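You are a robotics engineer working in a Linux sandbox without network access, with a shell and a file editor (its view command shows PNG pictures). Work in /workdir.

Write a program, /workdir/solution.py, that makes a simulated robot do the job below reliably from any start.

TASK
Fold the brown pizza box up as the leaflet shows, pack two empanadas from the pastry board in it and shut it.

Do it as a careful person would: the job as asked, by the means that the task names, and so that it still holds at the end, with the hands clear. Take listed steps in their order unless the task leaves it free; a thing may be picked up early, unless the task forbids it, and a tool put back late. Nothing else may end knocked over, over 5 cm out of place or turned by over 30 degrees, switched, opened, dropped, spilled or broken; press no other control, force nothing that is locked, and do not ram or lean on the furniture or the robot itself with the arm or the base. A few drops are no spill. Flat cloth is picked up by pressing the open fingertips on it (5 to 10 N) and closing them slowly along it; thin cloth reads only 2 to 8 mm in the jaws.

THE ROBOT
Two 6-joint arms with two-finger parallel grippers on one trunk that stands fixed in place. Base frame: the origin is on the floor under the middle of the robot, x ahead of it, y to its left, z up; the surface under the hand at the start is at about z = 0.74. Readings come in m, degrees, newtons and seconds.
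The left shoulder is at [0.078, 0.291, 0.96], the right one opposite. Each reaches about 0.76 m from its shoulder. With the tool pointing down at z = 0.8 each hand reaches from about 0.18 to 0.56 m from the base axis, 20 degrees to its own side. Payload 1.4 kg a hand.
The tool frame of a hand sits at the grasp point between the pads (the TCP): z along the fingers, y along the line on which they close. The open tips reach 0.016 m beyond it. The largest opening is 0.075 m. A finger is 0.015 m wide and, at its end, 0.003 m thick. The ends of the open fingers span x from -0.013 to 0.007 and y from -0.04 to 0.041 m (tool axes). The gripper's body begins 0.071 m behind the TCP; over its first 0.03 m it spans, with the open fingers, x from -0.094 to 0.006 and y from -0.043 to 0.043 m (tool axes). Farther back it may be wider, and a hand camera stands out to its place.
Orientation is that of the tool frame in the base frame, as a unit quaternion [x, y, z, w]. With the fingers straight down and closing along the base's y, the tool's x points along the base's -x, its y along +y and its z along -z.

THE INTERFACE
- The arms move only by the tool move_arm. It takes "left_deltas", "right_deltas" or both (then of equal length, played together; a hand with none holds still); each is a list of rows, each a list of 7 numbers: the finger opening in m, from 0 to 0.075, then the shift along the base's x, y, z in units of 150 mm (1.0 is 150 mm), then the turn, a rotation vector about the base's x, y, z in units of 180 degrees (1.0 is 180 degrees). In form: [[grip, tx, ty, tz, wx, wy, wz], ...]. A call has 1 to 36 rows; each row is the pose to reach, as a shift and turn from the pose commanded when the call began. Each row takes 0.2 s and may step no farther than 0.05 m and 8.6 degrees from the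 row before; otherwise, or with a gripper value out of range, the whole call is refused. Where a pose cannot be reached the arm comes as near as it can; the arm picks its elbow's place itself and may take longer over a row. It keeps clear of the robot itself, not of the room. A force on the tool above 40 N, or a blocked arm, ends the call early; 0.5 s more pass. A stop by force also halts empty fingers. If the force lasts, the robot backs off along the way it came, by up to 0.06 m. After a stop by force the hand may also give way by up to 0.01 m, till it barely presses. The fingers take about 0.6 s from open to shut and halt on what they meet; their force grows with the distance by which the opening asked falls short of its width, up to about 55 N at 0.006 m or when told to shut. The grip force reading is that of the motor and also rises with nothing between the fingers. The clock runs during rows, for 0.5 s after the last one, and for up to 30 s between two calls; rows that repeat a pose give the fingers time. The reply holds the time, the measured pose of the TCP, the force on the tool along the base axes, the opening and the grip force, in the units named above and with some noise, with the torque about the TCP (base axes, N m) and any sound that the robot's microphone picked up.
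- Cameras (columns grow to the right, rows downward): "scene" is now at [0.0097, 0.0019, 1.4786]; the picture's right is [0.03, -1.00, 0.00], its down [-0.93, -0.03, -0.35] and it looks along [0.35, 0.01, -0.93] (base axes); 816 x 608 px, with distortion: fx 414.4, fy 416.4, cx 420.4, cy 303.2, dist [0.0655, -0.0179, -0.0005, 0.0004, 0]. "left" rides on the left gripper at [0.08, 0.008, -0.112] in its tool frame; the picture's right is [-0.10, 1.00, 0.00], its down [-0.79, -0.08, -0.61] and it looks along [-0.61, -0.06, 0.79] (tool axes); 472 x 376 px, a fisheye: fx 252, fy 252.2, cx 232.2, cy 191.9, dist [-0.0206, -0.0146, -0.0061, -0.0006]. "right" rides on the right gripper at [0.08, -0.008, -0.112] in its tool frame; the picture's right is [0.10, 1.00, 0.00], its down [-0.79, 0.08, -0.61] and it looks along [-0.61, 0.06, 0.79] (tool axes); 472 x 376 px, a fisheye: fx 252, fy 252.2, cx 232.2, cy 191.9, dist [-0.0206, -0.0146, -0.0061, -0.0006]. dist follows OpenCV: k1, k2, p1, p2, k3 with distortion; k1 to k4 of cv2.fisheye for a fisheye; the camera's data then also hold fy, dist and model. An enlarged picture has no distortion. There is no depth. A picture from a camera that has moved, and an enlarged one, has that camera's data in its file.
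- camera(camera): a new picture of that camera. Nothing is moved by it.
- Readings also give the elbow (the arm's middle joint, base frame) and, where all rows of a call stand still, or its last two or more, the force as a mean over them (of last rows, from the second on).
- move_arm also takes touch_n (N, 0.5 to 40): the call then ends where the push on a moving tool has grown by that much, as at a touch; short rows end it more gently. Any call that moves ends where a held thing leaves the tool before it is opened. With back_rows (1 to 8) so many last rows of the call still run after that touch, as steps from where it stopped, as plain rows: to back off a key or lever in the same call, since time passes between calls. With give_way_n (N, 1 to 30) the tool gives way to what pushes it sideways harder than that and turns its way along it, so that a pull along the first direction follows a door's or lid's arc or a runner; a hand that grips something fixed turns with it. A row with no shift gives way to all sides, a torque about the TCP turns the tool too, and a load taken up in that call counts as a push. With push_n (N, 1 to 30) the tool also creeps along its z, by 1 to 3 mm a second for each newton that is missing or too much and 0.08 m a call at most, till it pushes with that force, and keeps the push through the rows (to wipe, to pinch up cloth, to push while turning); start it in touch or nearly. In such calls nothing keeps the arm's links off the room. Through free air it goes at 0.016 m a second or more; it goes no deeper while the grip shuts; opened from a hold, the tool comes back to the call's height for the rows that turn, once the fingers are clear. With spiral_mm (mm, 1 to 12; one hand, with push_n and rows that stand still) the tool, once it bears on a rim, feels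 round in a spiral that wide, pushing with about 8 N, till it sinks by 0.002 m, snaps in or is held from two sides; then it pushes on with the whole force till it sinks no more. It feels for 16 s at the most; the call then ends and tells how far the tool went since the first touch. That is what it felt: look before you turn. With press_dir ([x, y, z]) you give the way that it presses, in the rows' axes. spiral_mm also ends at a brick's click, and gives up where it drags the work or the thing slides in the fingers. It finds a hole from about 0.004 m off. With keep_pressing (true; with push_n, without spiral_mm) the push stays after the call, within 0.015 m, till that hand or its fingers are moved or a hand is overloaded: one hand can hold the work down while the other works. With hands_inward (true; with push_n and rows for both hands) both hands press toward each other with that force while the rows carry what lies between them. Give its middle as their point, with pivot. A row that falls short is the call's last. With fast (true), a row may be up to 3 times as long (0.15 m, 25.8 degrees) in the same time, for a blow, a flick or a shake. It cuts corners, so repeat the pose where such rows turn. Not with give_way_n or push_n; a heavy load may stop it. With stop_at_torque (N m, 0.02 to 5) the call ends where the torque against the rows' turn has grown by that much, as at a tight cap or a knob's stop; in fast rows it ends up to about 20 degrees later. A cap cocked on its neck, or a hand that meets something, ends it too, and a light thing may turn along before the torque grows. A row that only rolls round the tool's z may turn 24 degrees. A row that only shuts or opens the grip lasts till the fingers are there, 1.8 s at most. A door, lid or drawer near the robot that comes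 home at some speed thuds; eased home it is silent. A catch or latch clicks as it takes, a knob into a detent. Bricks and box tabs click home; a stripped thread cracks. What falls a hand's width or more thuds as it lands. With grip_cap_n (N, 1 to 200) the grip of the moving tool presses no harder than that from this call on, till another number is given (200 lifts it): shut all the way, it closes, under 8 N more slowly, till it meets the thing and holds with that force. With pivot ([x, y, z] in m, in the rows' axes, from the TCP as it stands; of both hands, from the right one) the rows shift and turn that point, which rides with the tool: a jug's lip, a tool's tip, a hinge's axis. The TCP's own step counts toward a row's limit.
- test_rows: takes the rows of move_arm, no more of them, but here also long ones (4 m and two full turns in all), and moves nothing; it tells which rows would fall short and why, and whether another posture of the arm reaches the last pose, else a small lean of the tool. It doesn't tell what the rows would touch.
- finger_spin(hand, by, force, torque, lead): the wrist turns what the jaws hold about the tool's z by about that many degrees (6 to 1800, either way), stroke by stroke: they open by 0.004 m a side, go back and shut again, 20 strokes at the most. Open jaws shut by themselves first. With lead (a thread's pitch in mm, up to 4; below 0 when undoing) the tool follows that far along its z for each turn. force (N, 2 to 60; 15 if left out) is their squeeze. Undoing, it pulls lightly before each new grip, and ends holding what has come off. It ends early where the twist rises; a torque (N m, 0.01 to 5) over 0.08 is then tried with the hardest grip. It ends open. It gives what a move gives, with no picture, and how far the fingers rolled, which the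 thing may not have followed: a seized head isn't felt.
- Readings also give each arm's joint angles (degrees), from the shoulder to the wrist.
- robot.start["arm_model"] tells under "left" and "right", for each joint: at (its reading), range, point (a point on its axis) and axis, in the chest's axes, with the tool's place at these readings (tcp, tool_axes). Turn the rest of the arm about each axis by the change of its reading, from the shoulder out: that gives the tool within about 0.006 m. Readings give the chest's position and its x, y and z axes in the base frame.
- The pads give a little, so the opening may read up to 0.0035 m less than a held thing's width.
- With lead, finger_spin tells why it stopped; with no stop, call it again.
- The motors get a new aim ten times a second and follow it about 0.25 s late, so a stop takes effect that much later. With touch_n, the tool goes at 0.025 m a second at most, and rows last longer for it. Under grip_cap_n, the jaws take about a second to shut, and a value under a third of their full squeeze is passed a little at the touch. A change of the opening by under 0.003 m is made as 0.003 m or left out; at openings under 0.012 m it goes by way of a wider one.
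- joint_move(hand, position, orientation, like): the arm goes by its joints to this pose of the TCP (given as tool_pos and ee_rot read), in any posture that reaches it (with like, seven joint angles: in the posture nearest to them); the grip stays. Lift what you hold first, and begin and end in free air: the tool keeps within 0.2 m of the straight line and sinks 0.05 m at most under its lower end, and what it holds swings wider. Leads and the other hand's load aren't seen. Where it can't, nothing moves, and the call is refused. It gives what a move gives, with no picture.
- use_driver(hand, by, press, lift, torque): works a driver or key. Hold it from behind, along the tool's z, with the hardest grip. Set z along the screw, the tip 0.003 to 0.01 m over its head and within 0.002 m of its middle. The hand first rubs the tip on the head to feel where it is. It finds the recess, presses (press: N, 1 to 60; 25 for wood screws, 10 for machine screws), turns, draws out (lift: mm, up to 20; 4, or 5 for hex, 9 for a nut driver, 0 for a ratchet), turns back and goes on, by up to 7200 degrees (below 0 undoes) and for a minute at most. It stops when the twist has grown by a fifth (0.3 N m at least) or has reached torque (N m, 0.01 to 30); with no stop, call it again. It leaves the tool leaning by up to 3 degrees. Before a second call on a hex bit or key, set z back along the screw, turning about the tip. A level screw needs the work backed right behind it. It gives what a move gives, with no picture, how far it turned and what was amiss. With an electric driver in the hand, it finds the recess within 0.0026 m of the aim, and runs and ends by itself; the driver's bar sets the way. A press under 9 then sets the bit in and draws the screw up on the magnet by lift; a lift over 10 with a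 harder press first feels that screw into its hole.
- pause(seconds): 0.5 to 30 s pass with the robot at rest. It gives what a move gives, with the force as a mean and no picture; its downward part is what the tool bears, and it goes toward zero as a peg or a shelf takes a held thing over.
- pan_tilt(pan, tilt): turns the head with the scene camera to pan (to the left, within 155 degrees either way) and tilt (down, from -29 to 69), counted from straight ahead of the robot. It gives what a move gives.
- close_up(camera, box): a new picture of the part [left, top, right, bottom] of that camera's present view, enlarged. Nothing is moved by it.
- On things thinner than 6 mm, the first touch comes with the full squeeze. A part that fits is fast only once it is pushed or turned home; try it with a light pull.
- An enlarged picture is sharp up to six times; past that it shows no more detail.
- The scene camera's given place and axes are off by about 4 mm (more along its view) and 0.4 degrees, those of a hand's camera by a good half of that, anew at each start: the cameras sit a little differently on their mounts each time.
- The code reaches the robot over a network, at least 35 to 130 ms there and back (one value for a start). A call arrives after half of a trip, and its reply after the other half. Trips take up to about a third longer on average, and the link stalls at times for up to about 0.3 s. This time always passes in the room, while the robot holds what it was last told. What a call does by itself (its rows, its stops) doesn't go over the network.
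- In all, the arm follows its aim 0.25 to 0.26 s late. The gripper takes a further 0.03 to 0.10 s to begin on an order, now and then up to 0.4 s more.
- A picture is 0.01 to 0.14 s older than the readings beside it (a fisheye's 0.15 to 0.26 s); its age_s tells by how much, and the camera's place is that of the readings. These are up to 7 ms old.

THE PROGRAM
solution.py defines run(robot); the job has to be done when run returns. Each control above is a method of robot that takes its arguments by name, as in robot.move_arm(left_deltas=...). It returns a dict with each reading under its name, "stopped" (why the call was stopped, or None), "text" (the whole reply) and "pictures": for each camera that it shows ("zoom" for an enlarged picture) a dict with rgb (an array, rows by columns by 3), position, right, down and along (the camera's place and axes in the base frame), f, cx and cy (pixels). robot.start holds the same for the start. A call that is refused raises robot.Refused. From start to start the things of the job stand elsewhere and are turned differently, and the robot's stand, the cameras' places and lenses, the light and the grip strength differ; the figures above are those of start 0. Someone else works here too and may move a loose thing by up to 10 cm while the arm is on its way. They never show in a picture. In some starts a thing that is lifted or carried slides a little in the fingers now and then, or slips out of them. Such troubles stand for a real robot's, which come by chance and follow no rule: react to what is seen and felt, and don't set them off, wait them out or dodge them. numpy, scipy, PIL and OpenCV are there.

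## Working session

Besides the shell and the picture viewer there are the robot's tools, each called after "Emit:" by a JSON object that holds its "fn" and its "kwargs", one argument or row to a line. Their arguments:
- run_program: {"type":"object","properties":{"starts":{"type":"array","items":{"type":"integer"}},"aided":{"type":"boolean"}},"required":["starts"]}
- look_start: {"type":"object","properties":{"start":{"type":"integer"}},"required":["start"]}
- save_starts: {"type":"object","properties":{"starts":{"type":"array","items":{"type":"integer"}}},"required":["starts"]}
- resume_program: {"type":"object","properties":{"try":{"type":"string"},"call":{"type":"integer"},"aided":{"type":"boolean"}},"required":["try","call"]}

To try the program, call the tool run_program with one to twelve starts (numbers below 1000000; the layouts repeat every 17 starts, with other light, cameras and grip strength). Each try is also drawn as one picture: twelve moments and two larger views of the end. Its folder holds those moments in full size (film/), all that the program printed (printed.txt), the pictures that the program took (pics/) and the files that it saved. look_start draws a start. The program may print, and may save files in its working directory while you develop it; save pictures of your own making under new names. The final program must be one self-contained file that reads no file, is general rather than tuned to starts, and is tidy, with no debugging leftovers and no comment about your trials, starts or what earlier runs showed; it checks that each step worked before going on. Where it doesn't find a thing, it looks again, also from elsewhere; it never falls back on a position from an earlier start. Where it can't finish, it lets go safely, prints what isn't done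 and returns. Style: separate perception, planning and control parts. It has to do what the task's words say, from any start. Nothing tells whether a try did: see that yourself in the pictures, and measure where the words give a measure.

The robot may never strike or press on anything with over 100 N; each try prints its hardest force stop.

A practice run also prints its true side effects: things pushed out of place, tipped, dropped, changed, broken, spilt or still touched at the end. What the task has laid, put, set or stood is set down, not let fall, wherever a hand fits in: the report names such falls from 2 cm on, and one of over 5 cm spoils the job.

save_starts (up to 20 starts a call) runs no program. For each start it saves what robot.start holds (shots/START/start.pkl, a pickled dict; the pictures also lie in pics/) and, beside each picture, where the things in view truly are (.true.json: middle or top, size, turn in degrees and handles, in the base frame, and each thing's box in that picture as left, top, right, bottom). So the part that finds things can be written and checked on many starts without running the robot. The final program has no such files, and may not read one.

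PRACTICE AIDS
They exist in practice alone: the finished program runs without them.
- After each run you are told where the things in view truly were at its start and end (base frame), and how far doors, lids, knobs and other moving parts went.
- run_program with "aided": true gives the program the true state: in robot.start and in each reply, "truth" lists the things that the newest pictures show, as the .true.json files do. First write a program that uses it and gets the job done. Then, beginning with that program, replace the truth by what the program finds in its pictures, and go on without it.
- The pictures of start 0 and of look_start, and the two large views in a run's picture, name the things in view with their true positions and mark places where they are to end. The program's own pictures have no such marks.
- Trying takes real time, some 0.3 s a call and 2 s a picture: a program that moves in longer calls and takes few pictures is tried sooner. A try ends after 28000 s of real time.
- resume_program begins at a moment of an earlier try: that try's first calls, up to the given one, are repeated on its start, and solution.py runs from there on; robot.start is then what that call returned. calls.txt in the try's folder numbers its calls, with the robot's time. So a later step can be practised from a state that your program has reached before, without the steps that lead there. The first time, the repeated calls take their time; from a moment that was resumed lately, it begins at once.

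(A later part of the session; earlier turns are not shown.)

Emit:
{"fn": "run_program", "kwargs": {
  "starts": [119,123,125,126,128,129,130,131,132,133,134,135],
  "aided": true
}}

```text
start 119: the program ran to its end; ended at 683 s after 458 calls; force stops 0; side effects: strainer sieve tipped; strainer sieve was pushed out of place; empanada board was pushed out of place; picture: runs/105_start119/film.png
truly, at the start (base frame, m): brown pizza box middle [0.261, 0.141, 0.741], turned -39.0 degrees; empanada middle [0.296, -0.126, 0.769], turned -121.0 degrees; brown pizza box inside top [0.262, 0.142, 0.743], turned -39.0 degrees; empanada middle [0.372, -0.18, 0.769], turned -133.0 degrees; brown pizza box right side middle [0.342, 0.076, 0.741], turned to 0.0 degrees (shut 90.0, open 0.0); pastry board middle [0.334, -0.153, 0.747], turned -126.0 degrees; brown pizza box back wall middle [0.323, 0.217, 0.741], turned to -0.0 degrees (shut 90.0, open 0.0); brown pizza box right back ear middle [0.403, 0.152, 0.741], turned to 0.0 degrees (shut 90.0, open 0.0); brown pizza box front wall middle [0.2, 0.064, 0.741], turned to -0.0 degrees (shut 90.0, open 0.0); brown pizza box left side middle [0.181, 0.205, 0.741], turned to 0.0 degrees (shut 90.0, open 0.0); brown pizza box right front ear middle [0.279, -0.002, 0.741], turned to -0.0 degrees (shut 90.0, open 0.0); brown pizza box left back ear middle [0.242, 0.281, 0.741], turned to 0.0 degrees (shut 90.0, open 0.0); brown pizza box wall top middle [0.184, 0.045, 0.741], turned to 0.0 degrees (shut 90.0, open 0.0); brown pizza box lid middle [0.381, 0.29, 0.741], turned to 0.0 degrees (shut 90.0, open 0.0); brown pizza box right lid wing middle [0.456, 0.233, 0.741], turned to 0.0 degrees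 (shut 90.0, open 0.0); brown pizza box inner wall middle [0.169, 0.026, 0.741], turned to 0.0 degrees (shut 90.0, open 0.0)
truly, at the end (base frame, m): brown pizza box middle [0.299, 0.173, 0.742], turned 25.0 degrees; empanada middle [0.347, -0.269, 0.769], turned -153.0 degrees; brown pizza box inside top [0.298, 0.174, 0.743], turned 25.0 degrees; empanada middle [0.418, -0.243, 0.769], turned -108.0 degrees; new sieve middle [0.267, -0.446, 0.757], turned -38.0 degrees; ring nut middle [0.21, -0.44, 0.75], turned 180.0 degrees; brown pizza box lid flap middle [0.181, 0.426, 0.742], turned to 0.3 degrees (shut 90.0, open 0.0); brown pizza box right lid wing middle [0.302, 0.388, 0.742], turned to 0.1 degrees (shut 90.0, open 0.0); brown pizza box lid middle [0.218, 0.346, 0.741], turned to 0.0 degrees (shut 90.0, open 0.0); rusty sieve middle [0.42, -0.33, 0.786], turned -90.0 degrees; brown pizza box right back ear middle [0.324, 0.266, 0.767], turned to 88.4 degrees (shut 90.0, open 0.0); brown pizza box left lid wing middle [0.133, 0.309, 0.742], turned to 0.1 degrees (shut 90.0, open 0.0); brown pizza box back wall middle [0.258, 0.262, 0.742], turned to 0.0 degrees (shut 90.0, open 0.0); brown pizza box left back ear middle [0.213, 0.214, 0.766], turned to 89.8 degrees (shut 90.0, open 0.0); brown pizza box right side middle [0.377, 0.209, 0.763], turned to 78.3 degrees (shut 90.0, open 0.0); pastry board middle [0.366, -0.203, 0.747], turned -128.0 degrees
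truly, parts that move: brown pizza box right side turns from 90 (shut) to 0 (open) degrees: 0 at the start, 0 to 144 on the way, 78.3 at the end; brown pizza box back wall turns from 90 (shut) to 0 (open) degrees: -0 at the start, -0.3 to 0.1 on the way, 0 at the end; brown pizza box right back ear turns from 90 (shut) to 0 (open) degrees: 0 at the start, -21.4 to 171.3 on the way, 88.4 at the end; brown pizza box front wall turns from 90 (shut) to 0 (open) degrees: -0 at the start, -0.1 to 0.3 on the way, -0.1 at the end; brown pizza box left side turns from 90 (shut) to 0 (open) degrees: 0 at the start, 0 to 160.2 on the way, 81 at the end; brown pizza box right front ear turns from 90 (shut) to 0 (open) degrees: -0 at the start, -21.4 to -0 on the way, -6.7 at the end; brown pizza box left back ear turns from 90 (shut) to 0 (open) degrees: 0 at the start, -75.6 to 172 on the way, 89.8 at the end; brown pizza box wall top turns from 90 (shut) to 0 (open) degrees: 0 at the start, -0.2 to 0.5 on the way, 0.5 at the end
Gave up: could not fold the far front ear in. Not done: fold the far front ear in; straighten the far side; straighten the near side; fold the front wall over and click its tabs in; bend the lid's far wing up; bend the lid's near wing up; bend the lid's flap up; crease the back wall; pack two empanadas; shut the lid.

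start 123: the program ran to its end; ended at 1180 s after 947 calls; force stops 0; side effects: none; picture: runs/105_start123/film.png
truly, at the start (base frame, m): brown pizza box middle [0.274, 0.017, 0.741], turned -13.0 degrees; empanada middle [0.252, -0.275, 0.769], turned -106.0 degrees; brown pizza box inside top [0.274, 0.019, 0.743], turned -13.0 degrees; empanada middle [0.339, -0.309, 0.769], turned -118.0 degrees; brown pizza box back wall middle [0.296, 0.113, 0.741], turned to -0.0 degrees (shut 90.0, open 0.0); brown pizza box left side middle [0.173, 0.04, 0.741], turned to 0.0 degrees (shut 90.0, open 0.0); brown pizza box right side middle [0.375, -0.006, 0.741], turned to 0.0 degrees (shut 90.0, open 0.0); brown pizza box front wall middle [0.252, -0.079, 0.741], turned to -0.0 degrees (shut 90.0, open 0.0); brown pizza box left back ear middle [0.195, 0.135, 0.741], turned to 0.0 degrees (shut 90.0, open 0.0); brown pizza box right back ear middle [0.396, 0.09, 0.741], turned to 0.0 degrees (shut 90.0, open 0.0); brown pizza box wall top middle [0.247, -0.103, 0.741], turned to -0.0 degrees (shut 90.0, open 0.0); brown pizza box left front ear middle [0.151, -0.058, 0.741], turned to -0.0 degrees (shut 90.0, open 0.0); brown pizza box right front ear middle [0.352, -0.104, 0.741], turned to -0.0 degrees (shut 90.0, open 0.0); brown pizza box inner wall middle [0.241, -0.127, 0.741], turned to 0.0 degrees (shut 90.0, open 0.0); brown pizza box lid middle [0.316, 0.204, 0.741], turned to 0.0 degrees (shut 90.0, open 0.0); pastry board middle [0.295, -0.292, 0.747], turned -111.0 degrees
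truly, at the end (base frame, m): brown pizza box middle [0.393, 0.096, 0.741], turned 5.0 degrees; brown pizza box inside top [0.393, 0.098, 0.743], turned 5.0 degrees; new sieve middle [0.31, -0.56, 0.786], turned -90.0 degrees; rusty sieve middle [0.42, -0.48, 0.786], turned -90.0 degrees; ring nut middle [0.21, -0.59, 0.75], turned 180.0 degrees; pastry board middle [0.295, -0.292, 0.747], turned -111.0 degrees; brown pizza box left back ear middle [0.33, 0.165, 0.763], turned to 89.3 degrees (shut 90.0, open 0.0); brown pizza box back wall middle [0.387, 0.174, 0.763], turned to 87.1 degrees (shut 90.0, open 0.0); brown pizza box right back ear middle [0.444, 0.175, 0.763], turned to 89.3 degrees (shut 90.0, open 0.0); brown pizza box left lid wing middle [0.316, 0.094, 0.767], turned to 90.3 degrees (shut 90.0, open 0.0); brown pizza box lid middle [0.393, 0.104, 0.783], turned to 93.7 degrees (shut 90.0, open 0.0); brown pizza box left side middle [0.312, 0.09, 0.763], turned to 89.6 degrees (shut 90.0, open 0.0); leaflet middle [0.658, -0.548, 0.873], turned -84.0 degrees
truly, parts that move: brown pizza box back wall turns from 90 (shut) to 0 (open) degrees: -0 at the start, -0.4 to 90.6 on the way, 87.1 at the end; brown pizza box left side turns from 90 (shut) to 0 (open) degrees: 0 at the start, 0 to 159.2 on the way, 89.6 at the end; brown pizza box right side turns from 90 (shut) to 0 (open) degrees: 0 at the start, 0 to 147.5 on the way, 89.6 at the end; brown pizza box front wall turns from 90 (shut) to 0 (open) degrees: -0 at the start, -0.1 to 91.6 on the way, 89.3 at the end; brown pizza box left back ear turns from 90 (shut) to 0 (open) degrees: 0 at the start, -72 to 172 on the way, 89.3 at the end; brown pizza box right back ear turns from 90 (shut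) to 0 (open) degrees: 0 at the start, -30.6 to 165.6 on the way, 89.3 at the end; brown pizza box wall top turns from 90 (shut) to 0 (open) degrees: -0 at the start, -0.1 to 98.1 on the way, 86.9 at the end; brown pizza box left front ear turns from 90 (shut) to 0 (open) degrees: -0 at the start, -72 to 172 on the way, 89.5 at the end

start 125: the program ran to its end; ended at 1203 s after 976 calls; force stops 0; side effects: none; picture: runs/105_start125/film.png
truly, at the start (base frame, m): brown pizza box middle [0.473, 0.114, 0.741], turned -34.0 degrees; empanada middle [0.475, -0.25, 0.769], turned 164.0 degrees; brown pizza box inside top [0.474, 0.116, 0.743], turned -34.0 degrees; empanada middle [0.49, -0.158, 0.769], turned 176.0 degrees; pastry board middle [0.483, -0.204, 0.747], turned 171.0 degrees; brown pizza box inner wall middle [0.39, -0.008, 0.741], turned to 0.0 degrees (shut 90.0, open 0.0); brown pizza box wall top middle [0.404, 0.012, 0.741], turned to -0.0 degrees (shut 90.0, open 0.0); brown pizza box right front ear middle [0.502, -0.026, 0.741], turned to -0.0 degrees (shut 90.0, open 0.0); brown pizza box front wall middle [0.418, 0.033, 0.741], turned to -0.0 degrees (shut 90.0, open 0.0); brown pizza box left lid wing middle [0.504, 0.327, 0.741], turned to 0.0 degrees (shut 90.0, open 0.0); brown pizza box left front ear middle [0.331, 0.089, 0.741], turned to -0.0 degrees (shut 90.0, open 0.0); brown pizza box left back ear middle [0.442, 0.253, 0.741], turned to 0.0 degrees (shut 90.0, open 0.0); new sieve middle [0.51, -0.46, 0.786], turned -90.0 degrees; brown pizza box right side middle [0.558, 0.057, 0.741], turned to 0.0 degrees (shut 90.0, open 0.0); rusty sieve middle [0.62, -0.38, 0.786], turned -90.0 degrees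; ring nut middle [0.41, -0.49, 0.75], turned 180.0 degrees
truly, at the end (base frame, m): brown pizza box middle [0.437, 0.074, 0.741], turned -8.0 degrees; brown pizza box inside top [0.438, 0.075, 0.743], turned -8.0 degrees; ring nut middle [0.41, -0.49, 0.75], turned 180.0 degrees; new sieve middle [0.51, -0.46, 0.786], turned -90.0 degrees; brown pizza box left back ear middle [0.391, 0.155, 0.763], turned to 89.3 degrees (shut 90.0, open 0.0); pastry board middle [0.483, -0.204, 0.747], turned 171.0 degrees; brown pizza box back wall middle [0.449, 0.15, 0.763], turned to 87.3 degrees (shut 90.0, open 0.0); rusty sieve middle [0.62, -0.38, 0.786], turned -90.0 degrees; brown pizza box left lid wing middle [0.362, 0.09, 0.765], turned to 90.0 degrees (shut 90.0, open 0.0); brown pizza box left side middle [0.357, 0.086, 0.763], turned to 89.6 degrees (shut 90.0, open 0.0)
truly, parts that move: brown pizza box inner wall turns from 90 (shut) to 0 (open) degrees: 0 at the start, 0 to 106.9 on the way, 90.9 at the end; brown pizza box wall top turns from 90 (shut) to 0 (open) degrees: -0 at the start, -0.1 to 98.3 on the way, 88.2 at the end; brown pizza box right front ear turns from 90 (shut) to 0 (open) degrees: -0 at the start, -43.3 to 169.9 on the way, 89.5 at the end; brown pizza box front wall turns from 90 (shut) to 0 (open) degrees: -0 at the start, -0.1 to 91.3 on the way, 89.3 at the end; brown pizza box left lid wing turns from 90 (shut) to 0 (open) degrees: 0 at the start, 0 to 172 on the way, 90 at the end; brown pizza box left front ear turns from 90 (shut) to 0 (open) degrees: -0 at the start, -45.7 to 172 on the way, 89.5 at the end; brown pizza box left back ear turns from 90 (shut) to 0 (open) degrees: 0 at the start, -45.6 to 170.6 on the way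, 89.3 at the end; brown pizza box right side turns from 90 (shut) to 0 (open) degrees: 0 at the start, 0 to 151.2 on the way, 89.6 at the end

start 126: the program ran to its end; ended at 1226 s after 962 calls; force stops 0; side effects: none; picture: runs/105_start126/film.png
truly, at the start (base frame, m): brown pizza box middle [0.488, 0.172, 0.741], turned 32.0 degrees; empanada middle [0.46, -0.152, 0.769], turned 113.0 degrees; brown pizza box inside top [0.487, 0.173, 0.743], turned 32.0 degrees; empanada middle [0.371, -0.18, 0.769], turned 101.0 degrees; new sieve middle [0.46, -0.51, 0.786], turned -90.0 degrees; ring nut middle [0.36, -0.54, 0.75], turned -180.0 degrees; brown pizza box left back ear middle [0.35, 0.201, 0.741], turned to 0.0 degrees (shut 90.0, open 0.0); brown pizza box left side middle [0.4, 0.118, 0.741], turned to 0.0 degrees (shut 90.0, open 0.0); brown pizza box left lid wing middle [0.307, 0.288, 0.741], turned to 0.0 degrees (shut 90.0, open 0.0); brown pizza box back wall middle [0.437, 0.255, 0.741], turned to -0.0 degrees (shut 90.0, open 0.0); brown pizza box lid middle [0.388, 0.335, 0.741], turned to 0.0 degrees (shut 90.0, open 0.0); brown pizza box left front ear middle [0.453, 0.032, 0.741], turned to -0.0 degrees (shut 90.0, open 0.0); rusty sieve middle [0.57, -0.43, 0.786], turned -90.0 degrees; brown pizza box right back ear middle [0.525, 0.309, 0.741], turned to 0.0 degrees (shut 90.0, open 0.0); brown pizza box lid flap middle [0.342, 0.41, 0.741], turned to 0.0 degrees (shut 90.0, open 0.0); brown pizza box front wall middle [0.54, 0.088, 0.741], turned to -0.0 degrees (shut 90.0, open 0.0)
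truly, at the end (base frame, m): brown pizza box middle [0.4, 0.097, 0.741], turned -8.0 degrees; brown pizza box inside top [0.4, 0.099, 0.743], turned -8.0 degrees; ring nut middle [0.36, -0.54, 0.75], turned -180.0 degrees; new sieve middle [0.46, -0.51, 0.786], turned -90.0 degrees; brown pizza box left back ear middle [0.353, 0.177, 0.763], turned to 90.5 degrees (shut 90.0, open 0.0); rusty sieve middle [0.57, -0.43, 0.786], turned -90.0 degrees; brown pizza box back wall middle [0.41, 0.174, 0.763], turned to 87.8 degrees (shut 90.0, open 0.0); pastry board middle [0.416, -0.166, 0.747], turned 108.0 degrees; brown pizza box left lid wing middle [0.324, 0.112, 0.765], turned to 90.3 degrees (shut 90.0, open 0.0); brown pizza box left side middle [0.319, 0.108, 0.763], turned to 89.6 degrees (shut 90.0, open 0.0); brown pizza box right back ear middle [0.466, 0.162, 0.763], turned to 90.4 degrees (shut 90.0, open 0.0); brown pizza box lid middle [0.401, 0.104, 0.781], turned to 94.9 degrees (shut 90.0, open 0.0)
truly, parts that move: brown pizza box left back ear turns from 90 (shut) to 0 (open) degrees: 0 at the start, -36.4 to 172 on the way, 90.5 at the end; brown pizza box left side turns from 90 (shut) to 0 (open) degrees: 0 at the start, 0 to 149.3 on the way, 89.6 at the end; brown pizza box left lid wing turns from 90 (shut) to 0 (open) degrees: 0 at the start, 0 to 172 on the way, 90.3 at the end; brown pizza box back wall turns from 90 (shut) to 0 (open) degrees: -0 at the start, -0.2 to 90.8 on the way, 87.8 at the end; brown pizza box lid turns from 90 (shut) to 0 (open) degrees: 0 at the start, -0.9 to 94.9 on the way, 94.9 at the end; brown pizza box left front ear turns from 90 (shut) to 0 (open) degrees: -0 at the start, -36.5 to 172 on the way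, 89.5 at the end; brown pizza box right back ear turns from 90 (shut) to 0 (open) degrees: 0 at the start, -22.1 to 169.3 on the way, 90.4 at the end; brown pizza box lid flap turns from 90 (shut) to 0 (open) degrees: 0 at the start, 0 to 109.8 on the way, 84.8 at the end

start 128: the program ran to its end; ended at 1213 s after 962 calls; force stops 0; side effects: none; picture: runs/105_start128/film.png
truly, at the start (base frame, m): brown pizza box middle [0.426, 0.262, 0.741], turned 5.0 degrees; empanada middle [0.5, -0.061, 0.769], turned 145.0 degrees; brown pizza box inside top [0.426, 0.264, 0.743], turned 5.0 degrees; empanada middle [0.44, -0.132, 0.769], turned 133.0 degrees; new sieve middle [0.46, -0.36, 0.786], turned -90.0 degrees; ring nut middle [0.36, -0.39, 0.75], turned 180.0 degrees; brown pizza box left side middle [0.323, 0.253, 0.741], turned to 0.0 degrees (shut 90.0, open 0.0); brown pizza box left back ear middle [0.315, 0.35, 0.741], turned to 0.0 degrees (shut 90.0, open 0.0); brown pizza box left front ear middle [0.333, 0.153, 0.741], turned to -0.0 degrees (shut 90.0, open 0.0); brown pizza box back wall middle [0.417, 0.36, 0.741], turned to -0.0 degrees (shut 90.0, open 0.0); brown pizza box left lid wing middle [0.315, 0.447, 0.741], turned to 0.0 degrees (shut 90.0, open 0.0); brown pizza box front wall middle [0.435, 0.164, 0.741], turned to -0.0 degrees (shut 90.0, open 0.0); brown pizza box wall top middle [0.437, 0.139, 0.741], turned to -0.0 degrees (shut 90.0, open 0.0); brown pizza box lid middle [0.409, 0.452, 0.741], turned to 0.0 degrees (shut 90.0, open 0.0); brown pizza box inner wall middle [0.44, 0.115, 0.741], turned to 0.0 degrees (shut 90.0, open 0.0); rusty sieve middle [0.57, -0.28, 0.786], turned -90.0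 degrees
truly, at the end (base frame, m): brown pizza box middle [0.406, 0.149, 0.741], turned -8.0 degrees; brown pizza box inside top [0.407, 0.151, 0.743], turned -8.0 degrees; ring nut middle [0.36, -0.39, 0.75], turned 180.0 degrees; new sieve middle [0.46, -0.36, 0.786], turned -90.0 degrees; brown pizza box left back ear middle [0.36, 0.23, 0.763], turned to 89.4 degrees (shut 90.0, open 0.0); brown pizza box back wall middle [0.417, 0.226, 0.763], turned to 87.2 degrees (shut 90.0, open 0.0); brown pizza box left lid wing middle [0.331, 0.165, 0.765], turned to 90.8 degrees (shut 90.0, open 0.0); brown pizza box left side middle [0.326, 0.16, 0.763], turned to 90.2 degrees (shut 90.0, open 0.0); brown pizza box lid middle [0.407, 0.156, 0.781], turned to 95.4 degrees (shut 90.0, open 0.0); brown pizza box right back ear middle [0.473, 0.214, 0.763], turned to 89.3 degrees (shut 90.0, open 0.0); scrap tray middle [0.46, -0.7, 0.755], turned -90.0 degrees; rusty sieve middle [0.57, -0.28, 0.786], turned -90.0 degrees; brown pizza box left front ear middle [0.342, 0.084, 0.763], turned to 89.5 degrees (shut 90.0, open 0.0); brown pizza box right lid wing middle [0.483, 0.143, 0.765], turned to 90.4 degrees (shut 90.0, open 0.0); brown pizza box wall top middle [0.396, 0.076, 0.785], turned to 88.4 degrees (shut 90.0, open 0.0); brown pizza box right side middle [0.487, 0.138, 0.763], turned to 89.9 degrees (shut 90.0, open 0.0)
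truly, parts that move: brown pizza box left side turns from 90 (shut) to 0 (open) degrees: 0 at the start, 0 to 160.6 on the way, 90.2 at the end; brown pizza box left back ear turns from 90 (shut) to 0 (open) degrees: 0 at the start, -77.3 to 172 on the way, 89.4 at the end; brown pizza box left front ear turns from 90 (shut) to 0 (open) degrees: -0 at the start, -77.3 to 170.4 on the way, 89.5 at the end; brown pizza box back wall turns from 90 (shut) to 0 (open) degrees: -0 at the start, -0.6 to 90.6 on the way, 87.2 at the end; brown pizza box left lid wing turns from 90 (shut) to 0 (open) degrees: 0 at the start, 0 to 172 on the way, 90.8 at the end; brown pizza box front wall turns from 90 (shut) to 0 (open) degrees: -0 at the start, -0.1 to 90.7 on the way, 89.3 at the end; brown pizza box wall top turns from 90 (shut) to 0 (open) degrees: -0 at the start, -0.1 to 98 on the way, 88.4 at the end; brown pizza box lid turns from 90 (shut) to 0 (open) degrees: 0 at the start, -0.7 to 95.4 on the way, 95.4 at the end

start 129: the program ran to its end; ended at 1352 s after 1015 calls; force stops 0; side effects: none; picture: runs/105_start129/film.png
truly, at the start (base frame, m): brown pizza box middle [0.322, 0.086, 0.741], turned 1.0 degrees; empanada middle [0.257, -0.207, 0.769], turned 95.0 degrees; brown pizza box inside top [0.322, 0.087, 0.743], turned 1.0 degrees; empanada middle [0.348, -0.188, 0.769], turned 107.0 degrees; pastry board middle [0.302, -0.197, 0.747], turned 102.0 degrees; brown pizza box back wall middle [0.32, 0.184, 0.741], turned to -0.0 degrees (shut 90.0, open 0.0); brown pizza box inner wall middle [0.326, -0.062, 0.741], turned to 0.0 degrees (shut 90.0, open 0.0); brown pizza box wall top middle [0.325, -0.037, 0.741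], turned to -0.0 degrees (shut 90.0, open 0.0); brown pizza box left side middle [0.219, 0.083, 0.741], turned to 0.0 degrees (shut 90.0, open 0.0); brown pizza box left back ear middle [0.217, 0.181, 0.741], turned to 0.0 degrees (shut 90.0, open 0.0); brown pizza box front wall middle [0.325, -0.013, 0.741], turned to -0.0 degrees (shut 90.0, open 0.0); brown pizza box right side middle [0.425, 0.088, 0.741], turned to 0.0 degrees (shut 90.0, open 0.0); brown pizza box right back ear middle [0.423, 0.186, 0.741], turned to 0.0 degrees (shut 90.0, open 0.0); brown pizza box left front ear middle [0.222, -0.017, 0.741], turned to -0.0 degrees (shut 90.0, open 0.0); brown pizza box lid middle [0.317, 0.277, 0.741], turned to 0.0 degrees (shut 90.0, open 0.0); brown pizza box right front ear middle [0.428, -0.012, 0.741], turned to -0.0 degrees (shut 90.0, open 0.0)
truly, at the end (base frame, m): brown pizza box middle [0.384, 0.085, 0.741], turned -9.0 degrees; brown pizza box inside top [0.385, 0.087, 0.743], turned -9.0 degrees; new sieve middle [0.31, -0.41, 0.786], turned -90.0 degrees; ring nut middle [0.21, -0.44, 0.75], turned 180.0 degrees; rusty sieve middle [0.42, -0.33, 0.786], turned -90.0 degrees; pastry board middle [0.302, -0.197, 0.747], turned 102.0 degrees; brown pizza box left back ear middle [0.34, 0.167, 0.763], turned to 89.4 degrees (shut 90.0, open 0.0); scrap tray middle [0.31, -0.75, 0.755], turned -90.0 degrees; brown pizza box back wall middle [0.397, 0.162, 0.763], turned to 87.4 degrees (shut 90.0, open 0.0); brown pizza box left lid wing middle [0.309, 0.102, 0.765], turned to 90.4 degrees (shut 90.0, open 0.0); brown pizza box left side middle [0.304, 0.098, 0.763], turned to 90.2 degrees (shut 90.0, open 0.0); brown pizza box right back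 ear middle [0.453, 0.148, 0.763], turned to 89.3 degrees (shut 90.0, open 0.0); leaflet middle [0.658, -0.398, 0.873], turned -84.0 degrees; brown pizza box lid middle [0.386, 0.092, 0.781], turned to 95.3 degrees (shut 90.0, open 0.0)
truly, parts that move: brown pizza box back wall turns from 90 (shut) to 0 (open) degrees: -0 at the start, -0.3 to 90.6 on the way, 87.4 at the end; brown pizza box inner wall turns from 90 (shut) to 0 (open) degrees: 0 at the start, 0 to 107.8 on the way, 91.6 at the end; brown pizza box wall top turns from 90 (shut) to 0 (open) degrees: -0 at the start, -0.1 to 97.9 on the way, 87.6 at the end; brown pizza box left side turns from 90 (shut) to 0 (open) degrees: 0 at the start, 0 to 158.3 on the way, 90.2 at the end; brown pizza box left back ear turns from 90 (shut) to 0 (open) degrees: 0 at the start, -69.9 to 172 on the way, 89.4 at the end; brown pizza box front wall turns from 90 (shut) to 0 (open) degrees: -0 at the start, -0.1 to 91 on the way, 89.3 at the end; brown pizza box right side turns from 90 (shut) to 0 (open) degrees: 0 at the start, 0 to 151.4 on the way, 89.6 at the end; brown pizza box right back ear turns from 90 (shut) to 0 (open) degrees: 0 at the start, -44.5 to 171.4 on the way, 89.3 at the end

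start 130: the program ran to its end; ended at 1144 s after 906 calls; force stops 0; side effects: none; picture: runs/105_start130/film.png
truly, at the start (base frame, m): brown pizza box middle [0.399, 0.126, 0.741], turned 29.0 degrees; empanada middle [0.435, -0.274, 0.769], turned 57.0 degrees; brown pizza box inside top [0.399, 0.128, 0.743], turned 29.0 degrees; empanada middle [0.362, -0.216, 0.769], turned 45.0 degrees; new sieve middle [0.41, -0.51, 0.786], turned -90.0 degrees; ring nut middle [0.31, -0.54, 0.75], turned 180.0 degrees; brown pizza box lid flap middle [0.262, 0.37, 0.741], turned to 0.0 degrees (shut 90.0, open 0.0); brown pizza box right lid wing middle [0.385, 0.341, 0.741], turned to 0.0 degrees (shut 90.0, open 0.0); rusty sieve middle [0.52, -0.43, 0.786], turned -90.0 degrees; brown pizza box lid middle [0.305, 0.293, 0.741], turned to -0.0 degrees (shut 90.0, open 0.0); brown pizza box right back ear middle [0.441, 0.262, 0.741], turned to 0.0 degrees (shut 90.0, open 0.0); brown pizza box left lid wing middle [0.223, 0.249, 0.741], turned to 0.0 degrees (shut 90.0, open 0.0); brown pizza box back wall middle [0.351, 0.212, 0.741], turned to -0.0 degrees (shut 90.0, open 0.0); pastry board middle [0.398, -0.245, 0.747], turned 52.0 degrees; scrap tray middle [0.41, -0.85, 0.755], turned -90.0 degrees; brown pizza box left back ear middle [0.262, 0.161, 0.741], turned to 0.0 degrees (shut 90.0, open 0.0)
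truly, at the end (base frame, m): brown pizza box middle [0.405, 0.095, 0.741], turned 1.0 degrees; brown pizza box inside top [0.405, 0.096, 0.743], turned 1.0 degrees; new sieve middle [0.41, -0.51, 0.786], turned -90.0 degrees; ring nut middle [0.31, -0.54, 0.75], turned 180.0 degrees; rusty sieve middle [0.52, -0.43, 0.786], turned -90.0 degrees; pastry board middle [0.398, -0.245, 0.747], turned 52.0 degrees; brown pizza box left back ear middle [0.347, 0.167, 0.763], turned to 89.3 degrees (shut 90.0, open 0.0); brown pizza box back wall middle [0.404, 0.172, 0.763], turned to 87.2 degrees (shut 90.0, open 0.0); brown pizza box right back ear middle [0.461, 0.169, 0.763], turned to 89.3 degrees (shut 90.0, open 0.0); brown pizza box left lid wing middle [0.329, 0.098, 0.765], turned to 91.1 degrees (shut 90.0, open 0.0); brown pizza box left side middle [0.324, 0.093, 0.763], turned to 89.7 degrees (shut 90.0, open 0.0); brown pizza box lid middle [0.405, 0.102, 0.781], turned to 95.4 degrees (shut 90.0, open 0.0)
truly, parts that move: brown pizza box lid flap turns from 90 (shut) to 0 (open) degrees: 0 at the start, 0 to 109.3 on the way, 84.2 at the end; brown pizza box right lid wing turns from 90 (shut) to 0 (open) degrees: 0 at the start, 0 to 172 on the way, 90.9 at the end; brown pizza box lid turns from 90 (shut) to 0 (open) degrees: -0 at the start, -0.2 to 95.4 on the way, 95.4 at the end; brown pizza box right back ear turns from 90 (shut) to 0 (open) degrees: 0 at the start, -63.4 to 169.2 on the way, 89.3 at the end; brown pizza box left lid wing turns from 90 (shut) to 0 (open) degrees: 0 at the start, 0 to 172 on the way, 91.1 at the end; brown pizza box back wall turns from 90 (shut) to 0 (open) degrees: -0 at the start, -0.1 to 90.6 on the way,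 87.2 at the end; brown pizza box left back ear turns from 90 (shut) to 0 (open) degrees: 0 at the start, -71.2 to 169.4 on the way, 89.3 at the end; brown pizza box right side turns from 90 (shut) to 0 (open) degrees: 0 at the start, 0 to 157.1 on the way, 89.7 at the end

start 131: the program ran to its end; ended at 1032 s after 858 calls; force stops 0; side effects: none; picture: runs/105_start131/film.png
truly, at the start (base frame, m): brown pizza box middle [0.333, 0.183, 0.741], turned -6.0 degrees; empanada middle [0.339, -0.156, 0.769], turned 23.0 degrees; brown pizza box inside top [0.333, 0.185, 0.743], turned -6.0 degrees; empanada middle [0.386, -0.237, 0.769], turned 35.0 degrees; pastry board middle [0.363, -0.196, 0.747], turned 30.0 degrees; brown pizza box left front ear middle [0.221, 0.093, 0.741], turned to -0.0 degrees (shut 90.0, open 0.0); brown pizza box wall top middle [0.321, 0.061, 0.741], turned to -0.0 degrees (shut 90.0, open 0.0); brown pizza box front wall middle [0.324, 0.086, 0.741], turned to -0.0 degrees (shut 90.0, open 0.0); brown pizza box inner wall middle [0.319, 0.036, 0.741], turned to 0.0 degrees (shut 90.0, open 0.0); brown pizza box left side middle [0.23, 0.193, 0.741], turned to 0.0 degrees (shut 90.0, open 0.0); rusty sieve middle [0.47, -0.38, 0.786], turned -90.0 degrees; brown pizza box right front ear middle [0.426, 0.074, 0.741], turned to -0.0 degrees (shut 90.0, open 0.0); brown pizza box right side middle [0.436, 0.173, 0.741], turned to 0.0 degrees (shut 90.0, open 0.0); brown pizza box left back ear middle [0.24, 0.29, 0.741], turned to 0.0 degrees (shut 90.0, open 0.0); brown pizza box back wall middle [0.343, 0.281, 0.741], turned to -0.0 degrees (shut 90.0, open 0.0); new sieve middle [0.36, -0.46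, 0.786], turned -90.0 degrees
truly, at the end (base frame, m): brown pizza box middle [0.399, 0.097, 0.741], turned 2.0 degrees; brown pizza box inside top [0.399, 0.099, 0.743], turned 2.0 degrees; new sieve middle [0.36, -0.46, 0.786], turned -90.0 degrees; ring nut middle [0.26, -0.49, 0.75], turned 180.0 degrees; rusty sieve middle [0.47, -0.38, 0.786], turned -90.0 degrees; pastry board middle [0.363, -0.196, 0.747], turned 30.0 degrees; brown pizza box left back ear middle [0.339, 0.169, 0.763], turned to 89.3 degrees (shut 90.0, open 0.0); brown pizza box back wall middle [0.396, 0.175, 0.763], turned to 87.4 degrees (shut 90.0, open 0.0); brown pizza box right back ear middle [0.453, 0.173, 0.763], turned to 89.4 degrees (shut 90.0, open 0.0); brown pizza box left lid wing middle [0.322, 0.099, 0.765], turned to 90.7 degrees (shut 90.0, open 0.0); brown pizza box left side middle [0.317, 0.094, 0.763], turned to 89.6 degrees (shut 90.0, open 0.0); brown pizza box lid middle [0.399, 0.104, 0.781], turned to 95.3 degrees (shut 90.0, open 0.0); scrap tray middle [0.36, -0.8, 0.755], turned -90.0 degrees
truly, parts that move: brown pizza box left front ear turns from 90 (shut) to 0 (open) degrees: -0 at the start, -45.3 to 171.3 on the way, 89.5 at the end; brown pizza box wall top turns from 90 (shut) to 0 (open) degrees: -0 at the start, -0.1 to 97.6 on the way, 83.2 at the end; brown pizza box front wall turns from 90 (shut) to 0 (open) degrees: -0 at the start, -0.1 to 90.9 on the way, 89.4 at the end; brown pizza box inner wall turns from 90 (shut) to 0 (open) degrees: 0 at the start, 0 to 107.7 on the way, 96 at the end; brown pizza box left side turns from 90 (shut) to 0 (open) degrees: 0 at the start, 0 to 151.8 on the way, 89.6 at the end; brown pizza box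 right front ear turns from 90 (shut) to 0 (open) degrees: -0 at the start, -75.2 to 171.1 on the way, 89.6 at the end; brown pizza box right side turns from 90 (shut) to 0 (open) degrees: 0 at the start, 0 to 159.9 on the way, 90.3 at the end; brown pizza box left back ear turns from 90 (shut) to 0 (open) degrees: 0 at the start, -45.3 to 172 on the way, 89.3 at the end

start 132: the program ran to its end; ended at 1317 s after 1062 calls; force stops 0; side effects: empanada broken; picture: runs/105_start132/film.png
truly, at the start (base frame, m): brown pizza box middle [0.474, 0.149, 0.741], turned 20.0 degrees; empanada middle [0.456, -0.146, 0.769], turned -73.0 degrees; brown pizza box inside top [0.473, 0.15, 0.743], turned 20.0 degrees; empanada middle [0.372, -0.183, 0.769], turned -61.0 degrees; brown pizza box lid flap middle [0.38, 0.412, 0.741], turned to 0.0 degrees (shut 90.0, open 0.0); ring nut middle [0.36, -0.44, 0.75], turned 180.0 degrees; new sieve middle [0.46, -0.41, 0.786], turned -90.0 degrees; brown pizza box lid middle [0.41, 0.329, 0.741], turned to 0.0 degrees (shut 90.0, open 0.0); brown pizza box left lid wing middle [0.321, 0.3, 0.741], turned to 0.0 degrees (shut 90.0, open 0.0); brown pizza box right lid wing middle [0.497, 0.363, 0.741], turned to 0.0 degrees (shut 90.0, open 0.0); brown pizza box back wall middle [0.441, 0.241, 0.741], turned to -0.0 degrees (shut 90.0, open 0.0); brown pizza box left back ear middle [0.344, 0.206, 0.741], turned to 0.0 degrees (shut 90.0, open 0.0); rusty sieve middle [0.57, -0.33, 0.786], turned -90.0 degrees; brown pizza box right back ear middle [0.538, 0.275, 0.741], turned to 0.0 degrees (shut 90.0, open 0.0); pastry board middle [0.414, -0.164, 0.747], turned -66.0 degrees; scrap tray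 middle [0.46, -0.75, 0.755], turned -90.0 degrees
truly, at the end (base frame, m): brown pizza box middle [0.4, 0.08, 0.741], turned -8.0 degrees; empanada middle [0.43, 0.077, 0.758], turned -97.0 degrees; brown pizza box inside top [0.401, 0.082, 0.743], turned -8.0 degrees; empanada middle [0.459, -0.145, 0.769], turned -75.0 degrees; brown pizza box lid flap middle [0.432, 0.313, 0.863], turned to 39.2 degrees (shut 90.0, open 0.0); ring nut middle [0.36, -0.44, 0.75], turned 180.0 degrees; brown pizza box left lid wing middle [0.347, 0.253, 0.821], turned to 90.6 degrees (shut 90.0, open 0.0); new sieve middle [0.46, -0.41, 0.786], turned -90.0 degrees; brown pizza box lid middle [0.424, 0.25, 0.806], turned to -0.0 degrees (shut 90.0, open 0.0); brown pizza box right lid wing middle [0.498, 0.232, 0.821], turned to 93.4 degrees (shut 90.0, open 0.0); brown pizza box left back ear middle [0.353, 0.162, 0.763], turned to 85.7 degrees (shut 90.0, open 0.0); brown pizza box back wall middle [0.413, 0.174, 0.754], turned to 34.4 degrees (shut 90.0, open 0.0); rusty sieve middle [0.57, -0.33, 0.786], turned -90.0 degrees; pastry board middle [0.414, -0.164, 0.747], turned -66.0 degrees; brown pizza box left side middle [0.319, 0.091, 0.763], turned to 88.9 degrees (shut 90.0, open 0.0); brown pizza box right back ear middle [0.467, 0.146, 0.763], turned to 87.5 degrees (shut 90.0, open 0.0)
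truly, parts that move: brown pizza box lid flap turns from 90 (shut) to 0 (open) degrees: 0 at the start, 0 to 103.8 on the way, 39.2 at the end; brown pizza box lid turns from 90 (shut) to 0 (open) degrees: 0 at the start, -1.2 to 5.3 on the way, -0 at the end; brown pizza box left lid wing turns from 90 (shut) to 0 (open) degrees: 0 at the start, 0 to 172 on the way, 90.6 at the end; brown pizza box right lid wing turns from 90 (shut) to 0 (open) degrees: 0 at the start, 0 to 172 on the way, 93.4 at the end; brown pizza box back wall turns from 90 (shut) to 0 (open) degrees: -0 at the start, -0.8 to 90.6 on the way, 34.4 at the end; brown pizza box left back ear turns from 90 (shut) to 0 (open) degrees: 0 at the start, -46 to 168 on the way, 85.7 at the end; brown pizza box right back ear turns from 90 (shut) to 0 (open) degrees: 0 at the start, -30.6 to 171 on the way, 87.5 at the end; brown pizza box left side turns from 90 (shut) to 0 (open) degrees: 0 at the start, 0 to 151.9 on the way, 88.9 at the end
Gave up: could not pack two empanadas. Not done: pack two empanadas; shut the lid.

start 133: the program ran to its end; ended at 1393 s after 1071 calls; force stops 0; side effects: none; picture: runs/105_start133/film.png
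truly, at the start (base frame, m): brown pizza box middle [0.478, 0.168, 0.741], turned -5.0 degrees; empanada middle [0.427, -0.139, 0.769], turned 91.0 degrees; brown pizza box inside top [0.478, 0.17, 0.743], turned -5.0 degrees; empanada middle [0.519, -0.126, 0.769], turned 103.0 degrees; ring nut middle [0.41, -0.49, 0.75], turned 180.0 degrees; new sieve middle [0.51, -0.46, 0.786], turned -90.0 degrees; brown pizza box left side middle [0.375, 0.178, 0.741], turned to 0.0 degrees (shut 90.0, open 0.0); brown pizza box left front ear middle [0.366, 0.078, 0.741], turned to -0.0 degrees (shut 90.0, open 0.0); brown pizza box left back ear middle [0.384, 0.275, 0.741], turned to 0.0 degrees (shut 90.0, open 0.0); brown pizza box front wall middle [0.469, 0.07, 0.741], turned to -0.0 degrees (shut 90.0, open 0.0); brown pizza box wall top middle [0.466, 0.046, 0.741], turned to -0.0 degrees (shut 90.0, open 0.0); brown pizza box back wall middle [0.487, 0.266, 0.741], turned to -0.0 degrees (shut 90.0, open 0.0); brown pizza box left lid wing middle [0.403, 0.37, 0.741], turned to 0.0 degrees (shut 90.0, open 0.0); brown pizza box inner wall middle [0.464, 0.021, 0.741], turned to 0.0 degrees (shut 90.0, open 0.0); rusty sieve middle [0.62, -0.38, 0.786], turned -90.0 degrees; brown pizza box lid middle [0.495, 0.359, 0.741], turned to 0.0 degrees (shut 90.0, open 0.0)
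truly, at the end (base frame, m): brown pizza box middle [0.448, 0.103, 0.741], turned -9.0 degrees; brown pizza box inside top [0.448, 0.104, 0.743], turned -9.0 degrees; ring nut middle [0.41, -0.49, 0.75], turned 180.0 degrees; new sieve middle [0.51, -0.46, 0.786], turned -90.0 degrees; brown pizza box left back ear middle [0.402, 0.184, 0.763], turned to 89.8 degrees (shut 90.0, open 0.0); brown pizza box back wall middle [0.459, 0.179, 0.763], turned to 87.7 degrees (shut 90.0, open 0.0); rusty sieve middle [0.62, -0.38, 0.786], turned -90.0 degrees; brown pizza box left lid wing middle [0.372, 0.119, 0.765], turned to 90.1 degrees (shut 90.0, open 0.0); brown pizza box left side middle [0.367, 0.115, 0.763], turned to 90.7 degrees (shut 90.0, open 0.0); pastry board middle [0.473, -0.133, 0.747], turned 98.0 degrees; brown pizza box right back ear middle [0.515, 0.167, 0.763], turned to 89.4 degrees (shut 90.0, open 0.0); brown pizza box lid middle [0.449, 0.109, 0.781], turned to 94.9 degrees (shut 90.0, open 0.0)
truly, parts that move: brown pizza box left side turns from 90 (shut) to 0 (open) degrees: 0 at the start, 0 to 160.4 on the way, 90.7 at the end; brown pizza box left front ear turns from 90 (shut) to 0 (open) degrees: -0 at the start, -76.3 to 164.2 on the way, 89.6 at the end; brown pizza box left back ear turns from 90 (shut) to 0 (open) degrees: 0 at the start, -76.3 to 172 on the way, 89.8 at the end; brown pizza box front wall turns from 90 (shut) to 0 (open) degrees: -0 at the start, -0.1 to 90.9 on the way, 89.4 at the end; brown pizza box wall top turns from 90 (shut) to 0 (open) degrees: -0 at the start, -0 to 98.2 on the way, 85.9 at the end; brown pizza box back wall turns from 90 (shut) to 0 (open) degrees: -0 at the start, -0.3 to 90.6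 on the way, 87.7 at the end; brown pizza box left lid wing turns from 90 (shut) to 0 (open) degrees: 0 at the start, 0 to 172 on the way, 90.1 at the end; brown pizza box inner wall turns from 90 (shut) to 0 (open) degrees: 0 at the start, 0 to 108.9 on the way, 94.4 at the end

start 134: the program ran to its end; ended at 1225 s after 912 calls; force stops 0; side effects: none; picture: runs/105_start134/film.png
truly, at the start (base frame, m): brown pizza box middle [0.442, 0.24, 0.741], turned 3.0 degrees; empanada middle [0.508, -0.105, 0.769], turned -30.0 degrees; brown pizza box inside top [0.442, 0.241, 0.743], turned 3.0 degrees; empanada middle [0.562, -0.028, 0.769], turned -42.0 degrees; ring nut middle [0.36, -0.39, 0.75], turned 180.0 degrees; new sieve middle [0.46, -0.36, 0.786], turned -90.0 degrees; brown pizza box left side middle [0.339, 0.234, 0.741], turned to 0.0 degrees (shut 90.0, open 0.0); brown pizza box left front ear middle [0.344, 0.134, 0.741], turned to -0.0 degrees (shut 90.0, open 0.0); brown pizza box left back ear middle [0.335, 0.332, 0.741], turned to 0.0 degrees (shut 90.0, open 0.0); brown pizza box front wall middle [0.447, 0.141, 0.741], turned to -0.0 degrees (shut 90.0, open 0.0); brown pizza box wall top middle [0.448, 0.117, 0.741], turned to -0.0 degrees (shut 90.0, open 0.0); brown pizza box back wall middle [0.437, 0.338, 0.741], turned to -0.0 degrees (shut 90.0, open 0.0); brown pizza box inner wall middle [0.45, 0.092, 0.741], turned to 0.0 degrees (shut 90.0, open 0.0); scrap tray middle [0.46, -0.7, 0.755], turned -90.0 degrees; brown pizza box right side middle [0.545, 0.245, 0.741], turned to 0.0 degrees (shut 90.0, open 0.0); brown pizza box left lid wing middle [0.34, 0.429, 0.741], turned to 0.0 degrees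 (shut 90.0, open 0.0)
truly, at the end (base frame, m): brown pizza box middle [0.387, 0.108, 0.741], turned -14.0 degrees; empanada middle [0.419, 0.104, 0.758], turned 75.0 degrees; brown pizza box inside top [0.387, 0.11, 0.743], turned -14.0 degrees; empanada middle [0.355, 0.125, 0.758], turned 75.0 degrees; ring nut middle [0.36, -0.39, 0.75], turned 180.0 degrees; new sieve middle [0.46, -0.36, 0.786], turned -90.0 degrees; brown pizza box left back ear middle [0.349, 0.193, 0.763], turned to 89.7 degrees (shut 90.0, open 0.0); brown pizza box back wall middle [0.406, 0.183, 0.763], turned to 87.4 degrees (shut 90.0, open 0.0); brown pizza box left lid wing middle [0.314, 0.131, 0.765], turned to 91.1 degrees (shut 90.0, open 0.0); brown pizza box left side middle [0.308, 0.128, 0.763], turned to 89.9 degrees (shut 90.0, open 0.0); scrap tray middle [0.46, -0.7, 0.755], turned -90.0 degrees; rusty sieve middle [0.57, -0.28, 0.786], turned -90.0 degrees; brown pizza box lid middle [0.389, 0.115, 0.781], turned to 95.2 degrees (shut 90.0, open 0.0); brown pizza box right back ear middle [0.46, 0.165, 0.763], turned to 89.3 degrees (shut 90.0, open 0.0)
truly, parts that move: brown pizza box left side turns from 90 (shut) to 0 (open) degrees: 0 at the start, 0 to 160.6 on the way, 89.9 at the end; brown pizza box left front ear turns from 90 (shut) to 0 (open) degrees: -0 at the start, -77.6 to 172 on the way, 89.5 at the end; brown pizza box left back ear turns from 90 (shut) to 0 (open) degrees: 0 at the start, -77.5 to 172 on the way, 89.7 at the end; brown pizza box front wall turns from 90 (shut) to 0 (open) degrees: -0 at the start, -0.1 to 92.5 on the way, 89.4 at the end; brown pizza box wall top turns from 90 (shut) to 0 (open) degrees: -0 at the start, -0.1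 to 95.1 on the way, 81.7 at the end; brown pizza box back wall turns from 90 (shut) to 0 (open) degrees: -0 at the start, -0.2 to 90.6 on the way, 87.4 at the end; brown pizza box inner wall turns from 90 (shut) to 0 (open) degrees: 0 at the start, 0 to 110.4 on the way, 97.3 at the end; brown pizza box right side turns from 90 (shut) to 0 (open) degrees: 0 at the start, 0 to 148.7 on the way, 89.6 at the end

start 135: the program ran to its end; ended at 1184 s after 972 calls; force stops 1, the hardest at 40 N; side effects: none; picture: runs/105_start135/film.png
truly, at the start (base frame, m): brown pizza box middle [0.387, 0.152, 0.741], turned -6.0 degrees; empanada middle [0.333, -0.188, 0.769], turned 117.0 degrees; brown pizza box inside top [0.387, 0.153, 0.743], turned -6.0 degrees; empanada middle [0.41, -0.136, 0.769], turned 129.0 degrees; pastry board middle [0.372, -0.162, 0.747], turned 124.0 degrees; brown pizza box left front ear middle [0.274, 0.063, 0.741], turned to -0.0 degrees (shut 90.0, open 0.0); brown pizza box left side middle [0.285, 0.163, 0.741], turned to 0.0 degrees (shut 90.0, open 0.0); brown pizza box front wall middle [0.377, 0.054, 0.741], turned to -0.0 degrees (shut 90.0, open 0.0); brown pizza box inner wall middle [0.372, 0.005, 0.741], turned to 0.0 degrees (shut 90.0, open 0.0); brown pizza box wall top middle [0.374, 0.029, 0.741], turned to -0.0 degrees (shut 90.0, open 0.0); brown pizza box left back ear middle [0.295, 0.26, 0.741], turned to 0.0 degrees (shut 90.0, open 0.0); brown pizza box back wall middle [0.398, 0.249, 0.741], turned to -0.0 degrees (shut 90.0, open 0.0); rusty sieve middle [0.47, -0.38, 0.786], turned -90.0 degrees; brown pizza box right front ear middle [0.479, 0.041, 0.741], turned to -0.0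 degrees (shut 90.0, open 0.0); brown pizza box right side middle [0.49, 0.141, 0.741], turned to 0.0 degrees (shut 90.0, open 0.0); brown pizza box left lid wing middle [0.315, 0.354, 0.741], turned to 0.0 degrees (shut 90.0, open 0.0)
truly, at the end (base frame, m): brown pizza box middle [0.368, 0.131, 0.741], turned -3.0 degrees; brown pizza box inside top [0.368, 0.133, 0.743], turned -3.0 degrees; new sieve middle [0.36, -0.46, 0.786], turned -90.0 degrees; ring nut middle [0.26, -0.49, 0.75], turned 180.0 degrees; rusty sieve middle [0.47, -0.38, 0.786], turned -90.0 degrees; brown pizza box left back ear middle [0.315, 0.207, 0.763], turned to 90.3 degrees (shut 90.0, open 0.0); brown pizza box back wall middle [0.372, 0.209, 0.763], turned to 87.7 degrees (shut 90.0, open 0.0); brown pizza box right back ear middle [0.429, 0.201, 0.763], turned to 90.3 degrees (shut 90.0, open 0.0); pastry board middle [0.372, -0.162, 0.747], turned 124.0 degrees; brown pizza box left lid wing middle [0.292, 0.14, 0.765], turned to 90.1 degrees (shut 90.0, open 0.0); brown pizza box left side middle [0.287, 0.136, 0.763], turned to 89.6 degrees (shut 90.0, open 0.0); brown pizza box lid middle [0.369, 0.138, 0.781], turned to 94.9 degrees (shut 90.0, open 0.0); brown pizza box right lid wing middle [0.445, 0.132, 0.765], turned to 90.5 degrees (shut 90.0, open 0.0); brown pizza box right side middle [0.45, 0.127, 0.763], turned to 89.6 degrees (shut 90.0, open 0.0); scrap tray middle [0.36, -0.8, 0.755], turned -90.0 degrees
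truly, parts that move: brown pizza box left front ear turns from 90 (shut) to 0 (open) degrees: -0 at the start, -68.8 to 164.4 on the way, 89.5 at the end; brown pizza box left side turns from 90 (shut) to 0 (open) degrees: 0 at the start, 0 to 158.9 on the way, 89.6 at the end; brown pizza box front wall turns from 90 (shut) to 0 (open) degrees: -0 at the start, -0.1 to 92.9 on the way, 89.4 at the end; brown pizza box inner wall turns from 90 (shut) to 0 (open) degrees: 0 at the start, 0 to 115.5 on the way, 97.9 at the end; brown pizza box wall top turns from 90 (shut) to 0 (open) degrees: -0 at the start, -0.1 to 84.5 on the way, 81 at the end; brown pizza box left back ear turns from 90 (shut) to 0 (open) degrees: 0 at the start, -68.8 to 171.9 on the way, 90.3 at the end; brown pizza box back wall turns from 90 (shut) to 0 (open) degrees: -0 at the start, -0.1 to 90.6 on the way, 87.7 at the end; brown pizza box right front ear turns from 90 (shut) to 0 (open) degrees: -0 at the start, -55 to 172 on the way, 89.5 at the end
```

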